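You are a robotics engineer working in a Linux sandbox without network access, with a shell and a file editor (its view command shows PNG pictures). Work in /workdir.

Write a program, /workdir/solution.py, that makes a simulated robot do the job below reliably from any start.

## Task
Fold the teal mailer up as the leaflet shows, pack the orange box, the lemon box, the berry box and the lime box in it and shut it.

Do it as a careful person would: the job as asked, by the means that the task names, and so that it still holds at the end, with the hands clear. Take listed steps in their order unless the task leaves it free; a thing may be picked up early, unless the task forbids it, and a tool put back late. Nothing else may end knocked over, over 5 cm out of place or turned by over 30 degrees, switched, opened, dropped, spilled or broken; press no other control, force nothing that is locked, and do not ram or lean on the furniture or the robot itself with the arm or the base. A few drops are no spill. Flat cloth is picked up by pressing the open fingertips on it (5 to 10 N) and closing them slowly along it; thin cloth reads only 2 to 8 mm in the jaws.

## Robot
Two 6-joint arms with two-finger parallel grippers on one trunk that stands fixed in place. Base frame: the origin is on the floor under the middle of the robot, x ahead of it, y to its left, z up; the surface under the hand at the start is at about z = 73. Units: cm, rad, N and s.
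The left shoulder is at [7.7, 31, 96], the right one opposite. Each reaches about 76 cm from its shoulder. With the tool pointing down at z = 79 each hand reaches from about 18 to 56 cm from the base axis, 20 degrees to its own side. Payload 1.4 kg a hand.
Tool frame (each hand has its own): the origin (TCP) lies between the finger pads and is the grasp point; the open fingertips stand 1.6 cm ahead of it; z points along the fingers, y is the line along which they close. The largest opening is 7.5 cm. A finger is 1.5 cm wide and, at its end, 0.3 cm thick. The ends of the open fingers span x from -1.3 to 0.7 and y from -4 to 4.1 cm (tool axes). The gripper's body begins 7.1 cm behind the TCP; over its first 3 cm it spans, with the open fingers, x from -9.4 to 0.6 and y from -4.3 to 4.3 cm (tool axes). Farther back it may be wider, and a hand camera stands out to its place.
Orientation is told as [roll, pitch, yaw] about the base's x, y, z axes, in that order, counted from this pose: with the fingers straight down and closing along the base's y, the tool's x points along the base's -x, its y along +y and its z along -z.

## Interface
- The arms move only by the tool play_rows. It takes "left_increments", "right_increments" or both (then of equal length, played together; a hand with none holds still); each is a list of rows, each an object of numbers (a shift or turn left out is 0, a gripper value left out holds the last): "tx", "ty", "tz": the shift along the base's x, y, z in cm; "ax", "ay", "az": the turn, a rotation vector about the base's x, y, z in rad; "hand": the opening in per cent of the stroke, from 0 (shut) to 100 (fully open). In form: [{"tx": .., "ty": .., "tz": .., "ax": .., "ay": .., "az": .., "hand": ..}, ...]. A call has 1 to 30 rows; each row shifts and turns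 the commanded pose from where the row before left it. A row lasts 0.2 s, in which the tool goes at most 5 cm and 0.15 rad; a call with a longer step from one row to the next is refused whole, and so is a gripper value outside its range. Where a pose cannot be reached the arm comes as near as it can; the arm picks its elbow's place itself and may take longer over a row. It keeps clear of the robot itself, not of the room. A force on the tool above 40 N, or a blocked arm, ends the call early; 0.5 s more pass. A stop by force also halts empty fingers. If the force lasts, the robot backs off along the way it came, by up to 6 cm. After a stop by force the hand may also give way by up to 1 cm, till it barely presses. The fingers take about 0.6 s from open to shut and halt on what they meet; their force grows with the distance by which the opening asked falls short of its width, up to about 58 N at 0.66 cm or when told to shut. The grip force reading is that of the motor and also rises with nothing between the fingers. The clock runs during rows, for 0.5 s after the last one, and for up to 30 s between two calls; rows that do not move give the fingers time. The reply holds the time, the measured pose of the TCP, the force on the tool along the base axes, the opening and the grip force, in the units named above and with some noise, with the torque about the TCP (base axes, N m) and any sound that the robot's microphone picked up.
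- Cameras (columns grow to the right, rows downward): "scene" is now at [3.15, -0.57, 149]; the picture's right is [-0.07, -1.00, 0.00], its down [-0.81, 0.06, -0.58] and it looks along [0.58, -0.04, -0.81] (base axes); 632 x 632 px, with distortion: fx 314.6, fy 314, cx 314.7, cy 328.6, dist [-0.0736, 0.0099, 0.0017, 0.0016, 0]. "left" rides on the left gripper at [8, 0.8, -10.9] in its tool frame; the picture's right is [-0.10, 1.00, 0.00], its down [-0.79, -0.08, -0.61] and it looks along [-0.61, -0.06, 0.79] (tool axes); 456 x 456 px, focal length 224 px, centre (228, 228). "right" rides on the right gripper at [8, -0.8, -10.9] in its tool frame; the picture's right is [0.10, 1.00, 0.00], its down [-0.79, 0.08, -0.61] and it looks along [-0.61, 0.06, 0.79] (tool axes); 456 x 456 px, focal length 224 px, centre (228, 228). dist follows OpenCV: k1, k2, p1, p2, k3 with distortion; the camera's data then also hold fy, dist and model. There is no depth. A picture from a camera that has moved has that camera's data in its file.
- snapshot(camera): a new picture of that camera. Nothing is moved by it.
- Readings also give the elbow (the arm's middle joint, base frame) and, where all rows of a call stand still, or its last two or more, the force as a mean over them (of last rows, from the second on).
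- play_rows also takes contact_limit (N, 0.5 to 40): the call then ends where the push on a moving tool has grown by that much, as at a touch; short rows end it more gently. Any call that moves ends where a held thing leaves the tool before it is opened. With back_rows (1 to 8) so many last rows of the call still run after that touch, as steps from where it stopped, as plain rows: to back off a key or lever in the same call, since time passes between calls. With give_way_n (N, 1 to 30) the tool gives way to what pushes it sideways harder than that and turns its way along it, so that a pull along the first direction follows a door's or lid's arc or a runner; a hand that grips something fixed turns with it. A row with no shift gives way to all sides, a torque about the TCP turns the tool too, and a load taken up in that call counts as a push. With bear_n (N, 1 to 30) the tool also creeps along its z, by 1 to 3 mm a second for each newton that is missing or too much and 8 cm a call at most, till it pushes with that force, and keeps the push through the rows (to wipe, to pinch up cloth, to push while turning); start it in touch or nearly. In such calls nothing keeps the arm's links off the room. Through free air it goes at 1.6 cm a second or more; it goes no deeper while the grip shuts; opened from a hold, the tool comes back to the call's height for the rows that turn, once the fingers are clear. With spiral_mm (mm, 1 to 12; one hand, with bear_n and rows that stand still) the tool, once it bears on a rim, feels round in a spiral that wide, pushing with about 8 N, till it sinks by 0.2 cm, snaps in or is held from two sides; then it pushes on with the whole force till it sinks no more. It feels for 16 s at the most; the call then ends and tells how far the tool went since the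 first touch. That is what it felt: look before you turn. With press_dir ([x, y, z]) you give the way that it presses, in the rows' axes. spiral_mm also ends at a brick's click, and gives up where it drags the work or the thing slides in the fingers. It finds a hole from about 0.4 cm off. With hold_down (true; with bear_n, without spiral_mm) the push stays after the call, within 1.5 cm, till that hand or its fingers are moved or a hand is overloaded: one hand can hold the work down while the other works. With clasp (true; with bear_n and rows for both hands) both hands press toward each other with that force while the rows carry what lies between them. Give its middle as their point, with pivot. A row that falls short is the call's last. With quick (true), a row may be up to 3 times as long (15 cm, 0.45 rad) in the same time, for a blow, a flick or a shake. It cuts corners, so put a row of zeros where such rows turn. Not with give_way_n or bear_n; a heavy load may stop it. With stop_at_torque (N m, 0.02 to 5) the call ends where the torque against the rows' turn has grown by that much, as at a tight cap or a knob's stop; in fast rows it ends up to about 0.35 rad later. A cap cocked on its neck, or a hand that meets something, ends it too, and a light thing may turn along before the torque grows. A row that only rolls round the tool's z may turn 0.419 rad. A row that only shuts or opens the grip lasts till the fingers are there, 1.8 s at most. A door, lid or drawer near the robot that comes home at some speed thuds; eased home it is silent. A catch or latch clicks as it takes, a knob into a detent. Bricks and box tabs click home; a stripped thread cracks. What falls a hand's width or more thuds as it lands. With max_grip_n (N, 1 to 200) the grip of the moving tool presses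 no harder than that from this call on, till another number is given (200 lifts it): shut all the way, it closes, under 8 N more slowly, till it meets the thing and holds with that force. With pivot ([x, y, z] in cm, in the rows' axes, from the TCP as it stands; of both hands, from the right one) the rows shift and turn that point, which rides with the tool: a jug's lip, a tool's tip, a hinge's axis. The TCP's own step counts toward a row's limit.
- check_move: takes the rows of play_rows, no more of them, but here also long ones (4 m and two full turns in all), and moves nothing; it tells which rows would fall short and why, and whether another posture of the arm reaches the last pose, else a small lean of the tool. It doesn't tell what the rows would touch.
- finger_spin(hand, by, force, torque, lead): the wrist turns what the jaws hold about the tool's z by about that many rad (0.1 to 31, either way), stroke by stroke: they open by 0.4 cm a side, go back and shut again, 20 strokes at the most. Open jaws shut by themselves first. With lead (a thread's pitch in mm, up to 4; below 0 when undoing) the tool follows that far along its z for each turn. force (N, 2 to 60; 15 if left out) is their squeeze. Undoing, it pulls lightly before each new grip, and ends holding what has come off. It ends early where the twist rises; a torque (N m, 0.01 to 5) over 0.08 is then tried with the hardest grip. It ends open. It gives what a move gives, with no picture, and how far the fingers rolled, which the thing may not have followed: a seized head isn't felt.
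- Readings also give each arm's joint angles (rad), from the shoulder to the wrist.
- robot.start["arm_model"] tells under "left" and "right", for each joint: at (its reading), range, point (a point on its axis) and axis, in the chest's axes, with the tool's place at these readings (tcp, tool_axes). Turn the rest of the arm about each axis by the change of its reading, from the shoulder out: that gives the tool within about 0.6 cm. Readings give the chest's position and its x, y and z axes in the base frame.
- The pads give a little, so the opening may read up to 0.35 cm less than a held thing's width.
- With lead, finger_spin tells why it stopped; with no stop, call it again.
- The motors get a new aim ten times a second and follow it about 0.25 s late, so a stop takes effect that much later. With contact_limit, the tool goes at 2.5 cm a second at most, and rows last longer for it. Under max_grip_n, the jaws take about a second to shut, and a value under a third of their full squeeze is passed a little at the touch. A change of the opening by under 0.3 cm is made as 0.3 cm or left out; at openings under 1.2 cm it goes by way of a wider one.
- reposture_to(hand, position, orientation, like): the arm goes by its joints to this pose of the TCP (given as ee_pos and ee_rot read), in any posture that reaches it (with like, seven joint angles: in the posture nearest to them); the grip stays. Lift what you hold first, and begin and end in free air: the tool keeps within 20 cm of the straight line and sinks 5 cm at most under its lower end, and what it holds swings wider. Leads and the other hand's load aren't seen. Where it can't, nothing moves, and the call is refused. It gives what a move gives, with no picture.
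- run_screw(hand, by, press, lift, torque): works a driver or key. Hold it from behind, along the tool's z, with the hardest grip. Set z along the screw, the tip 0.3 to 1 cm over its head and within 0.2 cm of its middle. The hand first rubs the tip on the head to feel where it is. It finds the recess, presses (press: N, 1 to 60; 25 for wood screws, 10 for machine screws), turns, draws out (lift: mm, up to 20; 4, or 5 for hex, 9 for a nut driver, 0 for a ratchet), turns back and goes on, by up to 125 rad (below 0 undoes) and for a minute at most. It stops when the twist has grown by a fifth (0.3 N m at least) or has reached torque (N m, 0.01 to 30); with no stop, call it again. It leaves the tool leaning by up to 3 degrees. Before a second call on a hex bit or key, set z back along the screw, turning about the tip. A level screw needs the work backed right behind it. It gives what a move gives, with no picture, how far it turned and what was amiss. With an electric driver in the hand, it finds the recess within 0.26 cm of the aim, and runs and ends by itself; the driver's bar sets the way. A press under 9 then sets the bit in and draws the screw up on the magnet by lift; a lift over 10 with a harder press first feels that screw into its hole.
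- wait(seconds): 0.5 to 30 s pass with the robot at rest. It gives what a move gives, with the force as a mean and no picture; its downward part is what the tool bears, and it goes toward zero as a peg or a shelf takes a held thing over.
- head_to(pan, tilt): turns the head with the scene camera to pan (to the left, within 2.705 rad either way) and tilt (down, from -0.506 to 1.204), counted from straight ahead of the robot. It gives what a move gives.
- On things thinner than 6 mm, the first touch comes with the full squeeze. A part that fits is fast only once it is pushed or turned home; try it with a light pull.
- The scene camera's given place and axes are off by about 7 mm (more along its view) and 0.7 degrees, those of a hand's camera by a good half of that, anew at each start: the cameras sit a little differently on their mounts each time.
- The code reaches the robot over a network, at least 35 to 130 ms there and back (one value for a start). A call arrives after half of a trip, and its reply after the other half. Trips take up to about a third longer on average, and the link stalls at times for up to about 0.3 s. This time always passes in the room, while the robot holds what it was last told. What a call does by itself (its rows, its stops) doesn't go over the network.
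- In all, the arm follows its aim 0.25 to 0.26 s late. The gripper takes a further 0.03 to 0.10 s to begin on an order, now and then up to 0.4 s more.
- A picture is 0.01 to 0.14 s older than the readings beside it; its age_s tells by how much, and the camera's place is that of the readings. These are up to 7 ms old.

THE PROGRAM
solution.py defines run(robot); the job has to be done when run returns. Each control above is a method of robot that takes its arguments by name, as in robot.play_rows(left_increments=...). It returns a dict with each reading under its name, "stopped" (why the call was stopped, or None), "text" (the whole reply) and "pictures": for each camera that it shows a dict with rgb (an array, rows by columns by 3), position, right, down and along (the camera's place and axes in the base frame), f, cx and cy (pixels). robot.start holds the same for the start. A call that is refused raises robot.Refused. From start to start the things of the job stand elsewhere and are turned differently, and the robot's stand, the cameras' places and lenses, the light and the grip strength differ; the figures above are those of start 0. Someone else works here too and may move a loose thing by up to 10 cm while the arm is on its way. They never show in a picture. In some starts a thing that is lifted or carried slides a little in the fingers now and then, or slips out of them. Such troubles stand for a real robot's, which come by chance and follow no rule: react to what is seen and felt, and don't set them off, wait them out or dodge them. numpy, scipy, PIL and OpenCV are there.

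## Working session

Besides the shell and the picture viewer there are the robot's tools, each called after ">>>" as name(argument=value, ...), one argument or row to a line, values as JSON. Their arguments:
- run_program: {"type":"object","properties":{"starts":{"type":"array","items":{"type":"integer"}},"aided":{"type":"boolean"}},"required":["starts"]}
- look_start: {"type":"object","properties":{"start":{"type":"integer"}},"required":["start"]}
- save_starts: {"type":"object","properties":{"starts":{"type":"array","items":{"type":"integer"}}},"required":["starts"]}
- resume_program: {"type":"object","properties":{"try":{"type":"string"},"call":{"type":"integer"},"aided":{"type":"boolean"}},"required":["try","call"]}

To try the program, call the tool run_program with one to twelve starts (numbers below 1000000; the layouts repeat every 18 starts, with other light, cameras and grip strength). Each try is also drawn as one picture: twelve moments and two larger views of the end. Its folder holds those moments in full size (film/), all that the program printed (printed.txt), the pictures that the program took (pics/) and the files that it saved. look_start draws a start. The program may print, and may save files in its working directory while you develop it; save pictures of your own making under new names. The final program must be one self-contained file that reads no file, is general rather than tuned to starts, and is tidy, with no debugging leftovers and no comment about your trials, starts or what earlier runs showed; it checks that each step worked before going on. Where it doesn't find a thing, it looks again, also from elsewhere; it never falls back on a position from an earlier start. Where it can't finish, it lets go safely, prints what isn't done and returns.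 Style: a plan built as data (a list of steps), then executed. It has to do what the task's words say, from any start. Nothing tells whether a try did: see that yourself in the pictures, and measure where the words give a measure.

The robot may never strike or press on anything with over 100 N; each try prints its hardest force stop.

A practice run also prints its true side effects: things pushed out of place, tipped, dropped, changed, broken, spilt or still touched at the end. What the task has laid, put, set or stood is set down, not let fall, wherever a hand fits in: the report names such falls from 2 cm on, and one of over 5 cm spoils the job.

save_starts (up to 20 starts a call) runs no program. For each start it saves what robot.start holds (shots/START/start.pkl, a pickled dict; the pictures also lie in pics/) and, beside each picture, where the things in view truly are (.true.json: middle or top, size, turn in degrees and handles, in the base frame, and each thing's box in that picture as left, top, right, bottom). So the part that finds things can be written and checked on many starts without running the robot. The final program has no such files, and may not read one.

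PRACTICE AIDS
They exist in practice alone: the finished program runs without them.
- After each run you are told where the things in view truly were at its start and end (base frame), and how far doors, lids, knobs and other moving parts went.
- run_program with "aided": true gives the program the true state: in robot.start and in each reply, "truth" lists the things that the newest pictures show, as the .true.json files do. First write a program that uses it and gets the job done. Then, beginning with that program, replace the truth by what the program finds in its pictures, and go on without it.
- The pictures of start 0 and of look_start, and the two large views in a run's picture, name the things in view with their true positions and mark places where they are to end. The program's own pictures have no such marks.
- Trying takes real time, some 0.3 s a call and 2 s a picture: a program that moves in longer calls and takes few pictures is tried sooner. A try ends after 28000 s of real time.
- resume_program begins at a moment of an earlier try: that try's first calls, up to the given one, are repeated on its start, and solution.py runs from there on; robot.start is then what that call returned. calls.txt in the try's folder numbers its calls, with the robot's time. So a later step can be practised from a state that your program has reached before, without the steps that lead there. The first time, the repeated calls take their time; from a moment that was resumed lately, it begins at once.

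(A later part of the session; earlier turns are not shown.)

View /tmp/g.png

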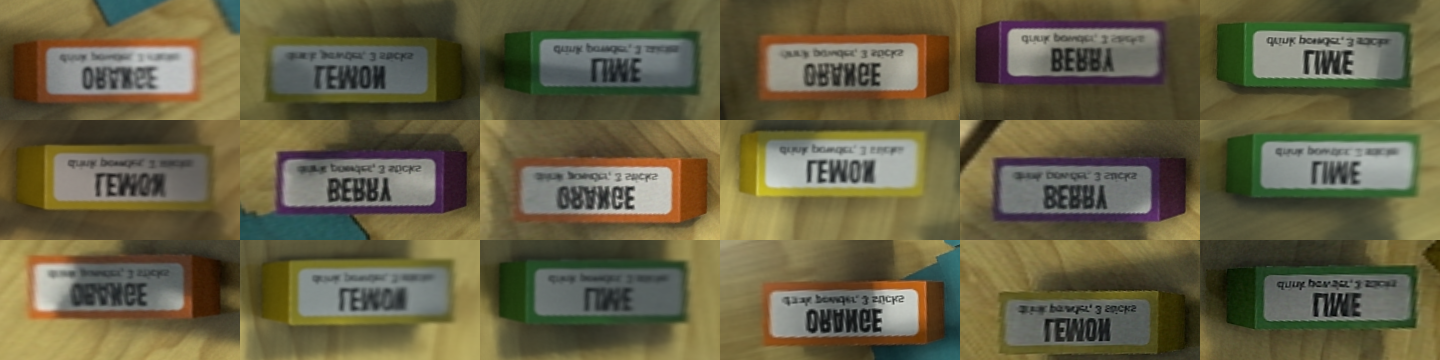

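```bash
cd /workdir; ls; ls src dev; wc -l src/*.py dev/*.py; cat src/a_geom.py src/b_vision.py
```

```text
__pycache__
dev
old
pics
runs
shots
solution.py
src
start0
dev:
an2.py
base.py
cal0.py
crop.py
dbg.py
dims.py
e1.py
e2.py
e3.py
e4.py
e5.py
e6.py
e7.py
fit0.py
job.py
k.py
lab.py
lib0.py
mk.sh
off.py
rec.py
t_find.py
util.py
x1.py
x10.py
x2.py
x3.py
x4.py
x5.py
x6.py
x7.py
x8.py
x9.py

src:
a_geom.py
b_vision.py
bb_boxes.py
c_robot.py
d_cal.py
d_x.py
e_job.py
   193 src/a_geom.py
   158 src/b_vision.py
   123 src/bb_boxes.py
   267 src/c_robot.py
    53 src/d_cal.py
     1 src/d_x.py
   419 src/e_job.py
    28 dev/an2.py
    47 dev/base.py
    29 dev/cal0.py
     8 dev/crop.py
    72 dev/dbg.py
    15 dev/dims.py
    25 dev/e1.py
    30 dev/e2.py
    20 dev/e3.py
    28 dev/e4.py
    36 dev/e5.py
    32 dev/e6.py
    22 dev/e7.py
    72 dev/fit0.py
    37 dev/job.py
    20 dev/k.py
    23 dev/lab.py
    63 dev/lib0.py
    99 dev/off.py
    36 dev/rec.py
    18 dev/t_find.py
    20 dev/util.py
    28 dev/x1.py
    28 dev/x10.py
    11 dev/x2.py
    24 dev/x3.py
    15 dev/x4.py
    43 dev/x5.py
    26 dev/x6.py
    29 dev/x7.py
    31 dev/x8.py
   103 dev/x9.py
  2332 total
import copy
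import itertools
import re
from collections import namedtuple
from contextlib import contextmanager

import cv2
import numpy as np
from scipy.ndimage import map_coordinates
from scipy.optimize import least_squares
from scipy.spatial.transform import Rotation

SIDES = {"left": -1, "right": 1}        # sign of each hand's side along the mailer's length
TABLE_Z = 73.0
UP = np.array([0.0, 0.0, 1.0])


class Trouble(Exception):
    """A step could not be done."""


# ---------------------------------------------------------------- geometry

def turn(vector):
    return cv2.Rodrigues(np.asarray(vector, float))[0]


def turn_vector(matrix):
    return Rotation.from_matrix(matrix).as_rotvec()


def about(axis, degrees):
    return turn(np.asarray(axis, float) * np.radians(degrees))


def unit(vector):
    vector = np.asarray(vector, float)
    return vector / np.linalg.norm(vector, axis=-1, keepdims=True)


def wrap(degrees, period=360.0):
    return (degrees + period / 2) % period - period / 2


FINGERS_DOWN = np.diag([-1.0, 1.0, -1.0])


def read_rotation(angles):
    return Rotation.from_euler("xyz", angles).as_matrix() @ FINGERS_DOWN


# ---------------------------------------------------------------- the mailer
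# Flat coordinates (cm): u along the floor's length, v toward the lid, w out of the inner face.

CARD = 0.16
WALL = 5.0              # height of the walls
HALF_V = 4.89           # creases of the front and back wall
EAR_U = 8.05            # creases of the ears
SIDE_U = 8.28           # creases of the outer side walls
LID_U = 7.46            # creases of the lid's wings
LID = 9.58              # depth of the lid


def _panels():
    """name: (parent, point on the crease, crease axis, outline), parents first."""
    def both(half):
        return half + [(-u, v) for u, v in reversed(half)]

    notch = [(1.1 * np.cos(a), -9.9 + 1.05 * np.sin(a)) for a in np.radians([70, 35, 0])]
    panels = {
        "floor": (None, (0, 0), (1, 0), both([(SIDE_U, -HALF_V), (SIDE_U, HALF_V)])),
        "front": ("floor", (0, -HALF_V), (-1, 0), both(notch + [(EAR_U, -9.9), (EAR_U, -HALF_V)])),
        "back": ("floor", (0, HALF_V), (1, 0), both([(EAR_U, HALF_V), (EAR_U, 9.89)])),
        "lid": ("back", (0, 9.89), (1, 0), both([(LID_U, 9.89), (LID_U, 19.47)])),
        "tuck": ("lid", (0, 19.47), (1, 0),
                 both([(7.0, 19.47), (7.0, 22.0), (6.75, 22.95), (6.0, 23.7), (5.0, 23.95)])),
    }
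    ear = [(EAR_U, 5.08), (12.15, 5.08), (12.5, 5.45), (12.5, 8.05), (10.2, 9.6), (EAR_U, 9.72)]
    right = {
        "front ear": ("front", EAR_U, [(u, -v) for u, v in reversed(ear)]),
        "back ear": ("back", EAR_U, ear),
        "outer": ("floor", SIDE_U, [(SIDE_U, -4.9), (13.29, -4.9), (13.29, 4.9), (SIDE_U, 4.9)]),
        "rim": ("{} outer", 13.29, [(13.29, -4.65), (13.76, -4.65), (13.76, 4.65), (13.29, 4.65)]),
        "inner": ("{} rim", 13.76, [(13.76, -4.62), (18.58, -4.32), (18.58, 4.32), (13.76, 4.62)]),
        "wing": ("lid", LID_U, [(LID_U, 10.0), (8.7, 10.5), (9.7, 11.3), (10.7, 12.5),
                                (11.58, 14.1), (11.58, 17.6), (LID_U, 19.0)]),
    }
    for side, s in SIDES.items():
        for name, (parent, crease, outline) in right.items():
            outline = [(s * u, v) for u, v in outline][::s]
            panels[f"{side} {name}"] = (parent.format(side), (s * crease, 0), (0, -s), outline)
    return {name: (parent, np.r_[point, 0.0], np.r_[axis, 0.0], np.c_[outline, np.zeros(len(outline))])
            for name, (parent, point, axis, outline) in panels.items()}


PANELS = _panels()
PLACE = ("x", "y", "yaw")


class Mailer:
    """Where the mailer lies (x, y, yaw) and how far each crease is folded, all angles in degrees."""

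    def __init__(self, values):
        self.values = {name: 0.0 for name in PANELS if name != "floor"} | values

    def __getitem__(self, key):
        return self.values[key]

    def but(self, changes):
        return Mailer(self.values | changes)

    def moved(self, keys, steps):
        return self.but({key: self[key] + step for key, step in zip(keys, steps)})

    @property
    def axes(self):
        return about(UP, self["yaw"])

    @property
    def origin(self):
        return np.array([self["x"], self["y"], TABLE_Z])

    def place(self, point):
        """From the mailer's axes (u, v, height over the table) to the base frame."""
        return np.asarray(point, float) @ self.axes.T + self.origin

    def local(self, point):
        return (np.asarray(point, float) - self.origin) @ self.axes

    def frames(self):
        """For each panel, the rotation and shift that take its flat coordinates to the base frame."""
        frames = {"floor": (self.axes, self.origin + UP * CARD / 2)}
        for name, (parent, point, axis, _) in PANELS.items():
            if parent:
                rot, shift = frames[parent]
                fold = about(axis, self[name])
                frames[name] = (rot @ fold, shift + rot @ (point - fold @ point))
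        return frames

    def outlines(self):
        return {name: PANELS[name][3] @ rot.T + shift for name, (rot, shift) in self.frames().items()}


# ---------------------------------------------------------------- arm kinematics

JOINTS = [0, 1, 3, 4, 5, 6]


class Chain:
    """The six joints of one arm."""

    def __init__(self, start, side):
        model = start["arm_model"][side]
        chest = np.array(start["chest position"], float)
        self.zero = np.array(model["at"])[JOINTS]
        self.limits = np.array(model["range"])[JOINTS]
        self.points = np.array(model["point"])[JOINTS] + chest
        self.axes = unit(np.array(model["axis"])[JOINTS])
        self.tcp = np.array(model["tcp"]) + chest
        self.tool = Rotation.from_matrix(np.array(model["tool_axes"]).T).as_matrix()

    def adjusted(self, offsets, shift, tilt):
        """This chain with offsets in its joints, and with its shoulder shifted and tilted."""
        chain, rot, shoulder = copy.copy(self), turn(np.r_[tilt, 0.0]), self.points[0]
        chain.zero, chain.axes, chain.tool = self.zero - offsets, self.axes @ rot.T, rot @ self.tool
        chain.points, chain.tcp = ((p - shoulder) @ rot.T + shoulder + shift for p in (self.points, self.tcp))
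        return chain

    def links(self, q):
        """The TCP, the tool's axes, and a point and the direction of each joint's axis."""
        rot, shift, points, axes = np.eye(3), np.zeros(3), [], []
        for point, axis, angle in zip(self.points, self.axes, q - self.zero):
            points.append(rot @ point + shift)
            axes.append(rot @ axis)
            step = turn(axis * angle)
            shift = shift + rot @ (point - step @ point)
            rot = rot @ step
        return rot @ self.tcp + shift, rot @ self.tool, np.array(points), np.array(axes)

    def pose(self, q):
        return self.links(q)[:2]

    def solve(self, position, rotation, q, lever=20.0):
        """Joint angles near q for a pose, and by how much (cm) they miss it."""
        for _ in range(60):
            tcp, tool, points, axes = self.links(q)
            miss = np.r_[position - tcp, lever * cv2.Rodrigues(rotation @ tool.T)[0].ravel()]
            if np.linalg.norm(miss) < 0.005:
                break
            jac = np.vstack([np.cross(axes, tcp - points).T, lever * axes.T])
            step = np.linalg.solve(jac.T @ jac + 0.5 * np.eye(6), jac.T @ miss)
            q = q + step * min(1.0, 0.4 / np.abs(step).max())
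        return q, np.linalg.norm(miss)


# ---------------------------------------------------------------- pictures

class View:
    """A picture, with its camera's place and the colour measures that the searches use."""

    def __init__(self, camera, picture):
        self.camera, self.joints, self.rgb = camera, None, picture["rgb"]
        self.position = np.array(picture["position"], float)
        axes = np.array([picture["right"], picture["down"], picture["along"]], float).T
        self.axes = Rotation.from_matrix(axes).as_matrix()
        self.told = (self.position, self.axes)
        self.focal = np.array([picture["f"], picture.get("fy", picture["f"])], float)
        self.centre = np.array([picture["cx"], picture["cy"]], float)
        self.dist = np.array(picture.get("dist", np.zeros(5)), float)
        self.smooth = cv2.GaussianBlur(self.rgb.astype(np.float32), (0, 0), 0.7)
        red, green, blue = np.moveaxis(self.smooth + 4, 2, 0)
        self.cyan = np.minimum(np.log(green / red), np.log(blue / red))
        self.yellow = np.minimum(np.log(green / blue), np.log(red / blue))
        self.contrast = blue - red

    def ride_on(self, arm):
        """Keep the camera's place in the tool's frame, with the angles that the joints had."""
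        tcp, tool = arm.chain.pose(arm.joints)
        self.told = ((self.position - tcp) @ tool, tool.T @ self.axes)
        self.joints = arm.joints - BACKLASH * arm.lead / FRICTION

    def project(self, points):
        local = (np.asarray(points, float) - self.position) @ self.axes
        depth = np.maximum(local[..., 2], 1e-3)
        x, y = np.clip(local[..., 0] / depth, -1.5, 1.5), np.clip(local[..., 1] / depth, -1.5, 1.5)
        k1, k2, p1, p2, k3 = self.dist
        r2 = x * x + y * y
        gain = 1 + r2 * (k1 + r2 * (k2 + r2 * k3))
        bent = np.stack([x * gain + 2 * p1 * x * y + p2 * (r2 + 2 * x * x),
                         y * gain + p1 * (r2 + 2 * y * y) + 2 * p2 * x * y], -1)
        return bent * self.focal + self.centre

    def sample(self, image, pixels, outside=0.0):
        return map_coordinates(image, [pixels[..., 1], pixels[..., 0]], order=1, cval=outside)

    def from_above(self, image, xs, ys, z):
        """The image as it would look on the level plane z, rows along xs and columns along ys."""
        grid = np.stack(np.broadcast_arrays(xs[:, None], ys[None, :], z), -1)
        pixels = self.project(grid).astype(np.float32)
        return cv2.remap(image, pixels[..., 0], pixels[..., 1], cv2.INTER_LINEAR)


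TEAL, WOOD = 0.33, 0.28         # least cyan of the mailer, least yellow of the table


def find_blank(view):
    """The flat blank's rough place in a scene picture, and the share of it that shows as teal."""
    cell, reach = 0.5, 26
    xs, ys = np.arange(-10, 95, cell), np.arange(-60, 60, cell)
    teal = view.from_above((view.cyan > TEAL).astype(np.float32), xs, ys, TABLE_Z)
    wood = view.from_above((view.yellow > WOOD).astype(np.float32), xs, ys, TABLE_Z)
    size = int(2 * reach / cell) + 1
    best = (-np.inf, None)
    for yaw in range(-180, 180, 4):
        shape = np.zeros((size, size), np.uint8)
        for outline in Mailer({"x": reach, "y": reach, "yaw": yaw}).outlines().values():
            cv2.fillPoly(shape, [np.round(outline[:, 1::-1] / cell).astype(np.int32)], 1)
        rim = cv2.dilate(shape, np.ones((9, 9))) - shape
        score = (cv2.matchTemplate(teal - wood, shape.astype(np.float32), cv2.TM_CCORR)
                 - cv2.matchTemplate(teal, rim.astype(np.float32), cv2.TM_CCORR)) / shape.sum()
        i, j = np.unravel_index(score.argmax(), score.shape)
        if score[i, j] > best[0]:
            best = (score[i, j], Mailer({"x": xs[i] + reach, "y": ys[j] + reach, "yaw": float(yaw)}))
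    return best[1], best[0]


def _edge_points(spacing=0.45):
    """For each panel, points along its outline and the outward direction there."""
    result = {}
    for name, (_, _, _, outline) in PANELS.items():
        points, outward = [], []
        for a, b in zip(outline, np.roll(outline, -1, 0)):
            length = np.linalg.norm(b - a)
            if length > 0.9:
                for t in np.linspace(0.35 / length, 1 - 0.35 / length, int(length / spacing)):
                    points.append(a + t * (b - a))
                    outward.append(np.cross(b - a, UP) / length)
        result[name] = (np.array(points), np.array(outward))
    return result


EDGES = _edge_points()


class Edges:
    """Points of the mailer's outline, each matched to a place in one picture."""

    def __init__(self, view, mailer, reach):
        self.view = view
        frames = mailer.frames()
        cover = np.zeros(view.cyan.shape, np.uint8)
        for outline in mailer.outlines().values():
            if ((outline - view.position) @ view.axes[:, 2]).min() > 1:
                cv2.fillPoly(cover, [np.round(view.project(outline) * 16).astype(np.int32)], 1, shift=4)
        self.matches = {}
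        steps = np.arange(-reach - 2.5, reach + 2.6, 0.5)
        for name, (flat, outward) in EDGES.items():
            rot, shift = frames[name]
            points = flat @ rot.T + shift
            pixels = view.project(points)
            along = view.project(points + 0.05 * np.cross(UP, outward) @ rot.T) - pixels
            normal = unit(along[:, ::-1] * [1, -1] + 1e-9)
            normal *= np.sign(((view.project(points + 0.05 * outward @ rot.T) - pixels) * normal).sum(1))[:, None]
            face = np.sign(((view.project(points + 0.05 * rot[:, 2]) - pixels) * normal).sum(1))
            flat = flat + face[:, None] * UP * CARD / 2
            pixels = view.project(flat @ rot.T + shift)
            free = sum(view.sample(cover, pixels + k * normal, 1) for k in (2.5, 4.0)) == 0
            line = pixels[:, None] + steps[:, None] * normal[:, None]
            cyan, yellow, contrast = (view.sample(image, line) for image in (view.cyan, view.yellow, view.contrast))
            drop = contrast[:, 4:-6] - contrast[:, 6:-4]
            peak = (drop >= contrast[:, 3:-7] - contrast[:, 5:-5]) & (drop > contrast[:, 5:-5] - contrast[:, 7:-3])
            found = peak & (cyan[:, :-10] > TEAL) & (yellow[:, 10:] > WOOD) & (drop > 0.2 * (contrast[:, :-10] - contrast[:, 10:]))
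            pick = np.where(found, np.abs(steps[5:-5]), np.inf).argmin(1)
            keep = free & found.any(1) & ((points - view.position) @ view.axes[:, 2] > 3)
            if keep.any():
                window = np.take_along_axis(contrast, pick[:, None] + np.arange(1, 10), 1)
                weight = np.maximum(-np.diff(window, axis=1), 0) ** 2 + 1e-9
                offset = steps[pick + 5] + weight @ np.arange(-1.75, 1.8, 0.5) / weight.sum(1)
                self.matches[name] = (flat[keep], (pixels + offset[:, None] * normal)[keep], normal[keep])

    def misses(self, frames):
        """Distances (px) of the matched places from the outline."""
        if not self.matches:
            return np.zeros(0)
        points = np.vstack([flat @ frames[name][0].T + frames[name][1] for name, (flat, _, _) in self.matches.items()])
        pixels, normals = (np.vstack([match[k] for match in self.matches.values()]) for k in (1, 2))
        return ((self.view.project(points) - pixels) * normals).sum(1)


def soften(misses, scale):
    """Residuals whose squares sum to a Cauchy loss."""
    return np.sign(misses) * np.sqrt(np.log1p((misses / scale) ** 2))


def fit_outline(views, unpack, x, spreads, reaches, extra=lambda x: []):
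    """Fit parameters x (about zero, with these spreads) to the mailer's outline in the pictures.

    unpack(x) places the views' cameras and returns the mailer for each view. Gives x and each view's misses.
    """
    def misses(x):
        mailers = unpack(x)
        frames = {id(mailer): mailer.frames() for mailer in set(mailers)}
        return [e.misses(frames[id(mailer)]) for e, mailer in zip(edges, mailers)]

    def residuals(x):
        return np.concatenate([0.6 * soften(miss, max(0.6, reach / 5)) for miss in misses(x)] + [x / spreads, extra(x)])

    for reach in reaches:
        edges = [Edges(view, mailer, reach) for view, mailer in zip(views, unpack(x))]
        x = least_squares(residuals, x, x_scale=spreads, max_nfev=6).x
    return x, misses(x)
```

```bash
cd /workdir; cat src/c_robot.py src/d_cal.py
```

```text
# ---------------------------------------------------------------- the arms

TIP = np.array([0.0, 0.0, 1.6])                 # end of the shut fingers, tool frame
STROKE = 7.5
STIFFNESS = np.array([80.0, 70.0, 80.0, 10.0, 10.0, 10.0])              # N m / rad
FRICTION = np.array([0.004, 0.014, 0.0125, 0.009, 0.007, 0.0065])       # rad that a joint trails by
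BACKLASH = np.array([0.0025, 0.001, 0.001, 0.001, 0.0017, 0.0015])      # rad that a link trails its motor by
SAG = np.array([0.0, -0.005, 0.003, 0.003, 0.0, 0.0])
BODY_LIMITS = (([0.0, 0.0, -21.6], 23.0), ([10.0, 0.0, -12.5], 18.5))   # wrist and camera: least x
MIDDLE = np.array([0.6, 0.6, 1.6, 0.9, 1.57, 0.0])                      # a posture to start searches from


class Pose:
    """Where the fingertip is to be, the tool's axes, and the force (N) and torque (N cm) it is to exert there.

    pace is the way (cm) per row on the straight line to this pose; with None the joints swing straight there.
    """

    def __init__(self, tip, axes, force=(0, 0, 0), opening=None, pace=2.0):
        self.tip, self.axes, self.opening, self.pace = np.array(tip, float), axes, opening, pace
        self.force = np.r_[force, np.zeros(6 - len(force))]

    def shifted(self, shift, force=(0, 0, 0), opening=None, pace=2.0):
        return Pose(self.tip + shift, self.axes, force, opening, pace)

    def backed(self, way):
        return self.shifted(-way * self.axes[:, 2], opening=self.opening)

    def swung(self):
        return self.shifted(0, opening=self.opening, pace=None)

    def toward(self, other, share):
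        axes = turn(share * turn_vector(other.axes @ self.axes.T)) @ self.axes
        return Pose(self.tip + share * (other.tip - self.tip), axes,
                    self.force + share * (other.force - self.force), other.opening)

    def rows_to(self, other, pace):
        """How many rows the way to another pose takes."""
        angle = np.linalg.norm(turn_vector(other.axes @ self.axes.T))
        return max(np.linalg.norm(other.tip - self.tip) / pace, angle / min(0.13, 0.04 + 0.045 * pace),
                   np.linalg.norm(other.force[:3] - self.force[:3]) / 8)


class Arm:
    """One arm: its calibration, its readings and what it was last told."""

    def __init__(self, start, side):
        self.side, self.chain = side, Chain(start, side)
        self.true, self.mount = self.chain, np.zeros(6)
        self.read(start)
        self.forget_aim()

    def read(self, reply):
        self.joints = np.array(reply[f"{self.side}_joint angles"], float)[JOINTS]
        self.opening = reply[f"{self.side}_opening"]
        self.told = (np.array(reply[f"{self.side}_ee_pos"], float), read_rotation(reply[f"{self.side}_ee_rot"]))

    def forget_aim(self):
        """Take the arm's present place for its aim, as the robot does after a stop."""
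        self.aim = self.told
        self.wanted, self.lead, self.trim = self.joints.copy(), np.zeros(6), np.zeros(6)
        self.force = np.zeros(6)

    def pose_at(self, joints):
        tcp, axes = self.true.pose(joints)
        return Pose(tcp + axes @ TIP, axes)

    @property
    def pose(self):
        return self.pose_at(self.joints)

    @property
    def goal(self):
        return self.pose_at(self.wanted).shifted(0, self.force)

    def solve(self, pose, near=None, margin=0.03):
        """The joint readings for a pose, or None where it is out of reach."""
        q, miss = self.true.solve(pose.tip - pose.axes @ TIP, pose.axes, MIDDLE if near is None else near)
        low, high = self.chain.limits.T
        inside = (q > low + margin).all() and (q < high - margin).all() and q[2] > 0.35 + margin
        return q if miss < 0.05 and inside else None

    def clear_of_body(self, pose):
        """Whether the wrist and the camera keep their distance from the robot's chest."""
        return min((pose.tip + pose.axes @ point)[0] - least for point, least in BODY_LIMITS) > 0

    def reaches(self, poses, margin=0.1):
        return all(self.clear_of_body(pose) and self.solve(pose, margin=margin) is not None for pose in poses)

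    def easy_axes(self, points):
        """The most upright axes, the camera toward the shoulder, in which the fingertip gets to all the points."""
        away = np.mean(points, 0) - self.chain.points[0]
        yaw = np.degrees(np.arctan2(-away[1], -away[0]))
        for pitch in (0, 10, 20, 30, 38):
            axes = tool_axes(yaw, pitch)
            if self.reaches((Pose(point, axes) for point in points), 0.2):
                break
        return axes

    def tip_jacobian(self, joints):
        tcp, tool, points, axes = self.true.links(joints)
        return np.c_[np.cross(axes, tcp + tool @ TIP - points), axes].T

    def track(self, poses):
        """(joints, force, opening) for each row of the way through the poses."""
        rows, last, joints = [], self.goal, self.wanted
        for pose in poses:
            if pose.pace is None:
                first, joints = joints, self.reach(pose)
                way = [self.pose_at(first + k / 8 * (joints - first)) for k in range(9)]
                count = 1 + int(8 * max(a.rows_to(b, 4.0) for a, b in zip(way, way[1:])))
                rows += [(first + k / count * (joints - first), pose.force, pose.opening) for k in range(1, count + 1)]
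            else:
                count = 1 + int(last.rows_to(pose, pose.pace))
                for k in range(1, count + 1):
                    between = last.toward(pose, k / count)
                    joints = self.reach(between, joints)
                    rows.append((joints, between.force, between.opening))
            last = pose
        return rows

    def reach(self, pose, near=None):
        joints = self.solve(pose, near, margin=0.0)
        if joints is None:
            raise Trouble(f"the {self.side} hand cannot reach {pose.tip.round(1)}")
        return joints

    def advance(self, joints, force):
        """Move the aim so that the joints come to these angles against friction and a force; gives the step."""
        self.lead = np.clip(self.lead + 3 * (joints - self.wanted), -FRICTION, FRICTION)
        self.wanted, self.force = joints, force
        bend = self.tip_jacobian(joints).T @ force / 100 / STIFFNESS
        low, high = self.chain.limits.T
        aim = self.chain.pose(np.clip(joints + self.lead + self.trim + bend - SAG, low + 0.01, high - 0.01))
        step = np.r_[aim[0] - self.aim[0], turn_vector(aim[1] @ self.aim[1].T)]
        self.aim = aim
        return step


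def row_at(rows, share):
    """The row of (joints, force, opening) at a share of the way through a track."""
    place = max(share * len(rows) - 1, 0)
    (joints, force, _), after = rows[int(place)], rows[min(int(np.ceil(place)), len(rows) - 1)]
    return joints + place % 1 * (after[0] - joints), force + place % 1 * (after[1] - force), after[2]


class Rig:
    """The robot: moves the calibrated arms and takes pictures."""

    def __init__(self, robot):
        self.robot = robot
        self.arms = {side: Arm(robot.start, side) for side in SIDES}
        self.errors = np.zeros(40)          # of the scene camera and of both arms, as calibrated
        self.reply, self.clicks = robot.start, 0

    def take(self, reply):
        self.reply = reply
        self.clicks += "click" in str(reply.get("heard"))
        for arm in self.arms.values():
            arm.read(reply)

    def play(self, tracks, holding=False, **options):
        """Play rows of (joints, force, opening), for one arm or for both at once."""
        count = max(len(rows) for rows in tracks.values())
        waiting = [{side: row_at(rows, (k + 1) / count) for side, rows in tracks.items()} for k in range(count)]
        while waiting:
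            played, done = {side: [] for side in tracks}, []
            for number, rows in enumerate(waiting):
                if len(done) > 24:
                    break
                steps = {side: self.arms[side].advance(*row[:2]) for side, row in rows.items()}
                parts = 1 + int(max(max(np.linalg.norm(s[:3]) / 4.9, np.linalg.norm(s[3:]) / 0.148)
                                    for s in steps.values()))
                done += [number + 1] * parts
                for side, step in steps.items():
                    row = dict(zip(("tx", "ty", "tz", "ax", "ay", "az"), map(float, step / parts)))
                    if rows[side][2] is not None:
                        row["hand"] = float(np.clip(100 * rows[side][2] / STROKE, 0, 100))
                    played[side] += [row] * parts
            self.take(self.robot.play_rows(**{f"{side}_increments": rows for side, rows in played.items()}, **options))
            stop = self.reply["stopped"]
            if stop and "left the tool" in stop and not holding:
                for side in tracks:
                    self.arms[side].aim = self.arms[side].told
                waiting = waiting[done[int(re.search(r"row (\d+)", stop).group(1)) - 1] - 1:]
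            elif stop:
                for side in tracks:
                    self.arms[side].forget_aim()
                raise Trouble(f"a move was cut short: {stop}")
            elif "out of reach" in self.reply["text"]:
                raise Trouble("a pose was out of reach")
            else:
                waiting = waiting[done[-1]:]

    def move(self, side, *poses, **options):
        self.move_both({side: poses}, **options)

    def wait(self, seconds):
        self.take(self.robot.wait(seconds=seconds))

    def move_both(self, paths, **options):
        for side, poses in paths.items():
            if poses[0].pace is None:
                self.arms[side].trim = np.zeros(6)
        self.play({side: self.arms[side].track(poses) for side, poses in paths.items()}, **options)

    def move_together(self, stages):
        """Move hands through lists of poses, stage by stage, so that they begin and end each stage at once."""
        for paths in zip(*stages.values()):
            self.move_both(dict(zip(stages, paths)))

    def settle(self, *sides, within=0.12, tries=3):
        """Take out what the free hands still miss their goals by."""
        for _ in range(tries):
            arms = [self.arms[side] for side in sides]
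            arms = [arm for arm in arms if np.linalg.norm(arm.pose.tip - arm.goal.tip) > within]
            if not arms:
                return
            for arm in arms:
                miss = arm.wanted - arm.joints
                moving = np.abs(miss) > 0.0015
                arm.trim = np.clip(np.where(moving, arm.trim + miss * 0.8, arm.trim), -2 * FRICTION, 2 * FRICTION)
                arm.lead = np.where(moving & (miss * arm.lead < 0), 0.6 * FRICTION * np.sign(miss), arm.lead)
            self.play({arm.side: [(arm.wanted, arm.force, None)] for arm in arms})

    def look(self, camera):
        picture = self.robot.snapshot(camera=camera)["pictures"][camera]
        view = View(camera, picture)
        if camera in self.arms:
            view.ride_on(self.arms[camera])
        self.place_camera(view)
        return view

    def place_camera(self, view):
        """Put a view's camera where the calibration has it."""
        position, axes = view.told
        if view.camera in self.arms:
            arm = self.arms[view.camera]
            tcp, tool = arm.true.pose(view.joints)
            view.position, view.axes = tcp + tool @ (position + arm.mount[:3]), tool @ turn(arm.mount[3:]) @ axes
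        else:
            view.position, view.axes = position + self.errors[:3], turn(self.errors[3:6]) @ axes


def tool_axes(yaw, pitch=0.0, lean=0.0, toward=0.0):
    """Fingers down with the camera on the side `yaw`, that side dipped by `pitch`, then leaned to point `toward`."""
    side = about(UP, toward) @ [1.0, 0.0, 0.0]
    return about(np.cross(side, UP), lean) @ about(UP, yaw) @ about([0, 1, 0], pitch) @ np.diag([1.0, -1.0, -1.0])


class Stance:
    """A way to hold a hand at the mailer. Places and angles are written for the right hand, mirrored for the left."""

    def __init__(self, mailer, side, yaw=0.0, pitch=0.0, lean=0.0, toward=90.0):
        sign, axes = SIDES[side], tool_axes(yaw, pitch, lean, toward)
        self.origin, self.frame = mailer.origin, mailer.axes * [sign, 1, 1]
        self.axes = self.frame @ axes * [1, sign, 1]
        self.corner = 0.55 * np.clip(pitch / 10, -1, 1) * self.axes[:, 0]      # the fingertip's lower corner
        self.across = -self.frame @ axes[:, 1]

    def at(self, point, force=(0, 0, 0), opening=None, pace=2.0, finger=0.0):
        """The pose with the fingertip, or a finger that far along the jaws' line, at a point (u, v, height)."""
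        lever, force = self.corner + finger * self.across, self.frame @ np.asarray(force, float)
        return Pose(self.origin + self.frame @ np.asarray(point, float) - lever, self.axes,
                    np.r_[force, np.cross(lever, force)], opening, pace)


FINGERTIPS = np.array([[0.5, -4.03, 1.6], [0.5, 4.03, 1.6]])      # open, tool frame


def fingertip_misses(views):
    """Where the open fingertips show in one hand's pictures, as a function of its camera's mount error."""
    view = copy.copy(views[0])
    bright = np.max([other.smooth.max(2) for other in views], 0)
    position, axes = view.position, view.axes = view.told
    found = []
    for tip in FINGERTIPS:
        column, row = view.project(tip).astype(int)
        patch = cv2.resize(bright[row - 20:row + 40, column - 30:column + 30], None, fx=4, fy=4)
        dark = np.percentile(patch, 3)
        mask = patch < dark + 0.4 * (np.percentile(patch[:120], 50) - dark)
        _, labels, stats, _ = cv2.connectedComponentsWithStats(mask.astype(np.uint8))
        rows, columns = np.nonzero(labels == 1 + stats[1:, cv2.CC_STAT_AREA].argmax())
        top = np.array([columns[rows < rows.min() + 8].mean(), rows.min()])
        found.append((top + 0.5) / 4 - 0.5 + [column - 30, row - 20])

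    def misses(mount):
        view.position, view.axes = position + mount[:3], turn(mount[3:]) @ axes
        return (view.project(FINGERTIPS) - found).ravel()

    return misses


def calibrate(rig, sightings):
    """Fit the arms' and cameras' errors to pictures of the flat blank; gives the blank's last place.

    Each sighting is a list of the blank's rough place and the views of it there.
    """
    arms, views = list(rig.arms.values()), [view for _, *views in sightings for view in views]
    tips = [fingertip_misses([view for view in views if view.camera == arm.side]) for arm in arms]
    per_arm = np.r_[[0.02] * 6, 0.8, 0.5, 0.4, 0.012, 0.012, [0.3] * 3, [0.006] * 3]
    spreads = np.r_[[0.6] * 3, [0.01] * 3, per_arm, per_arm, [3.0, 3.0, 5.0] * len(sightings)]

    def unpack(x):
        rig.errors = x[:40]
        for arm, errors in zip(arms, x[6:40].reshape(2, -1)):
            arm.true, arm.mount = arm.chain.adjusted(errors[:6], errors[6:9], errors[9:11]), errors[11:]
        for view in views:
            rig.place_camera(view)
        return [moved for (mailer, *seen), shift in zip(sightings, x[40:].reshape(-1, 3))
                for moved in [mailer.moved(PLACE, shift)] * len(seen)]

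    def fingertips(_):
        return np.concatenate([4 * soften(misses(arm.mount), 1.5) for arm, misses in zip(arms, tips)])

    reaches = [8, 4, 2.5, 2] if rig.errors.any() else [24, 14, 8, 4, 2.5, 2]
    x, misses = fit_outline(views, unpack, np.r_[rig.errors, np.zeros(len(spreads) - 40)], spreads, reaches, fingertips)
    return unpack(x)[-1], misses
```

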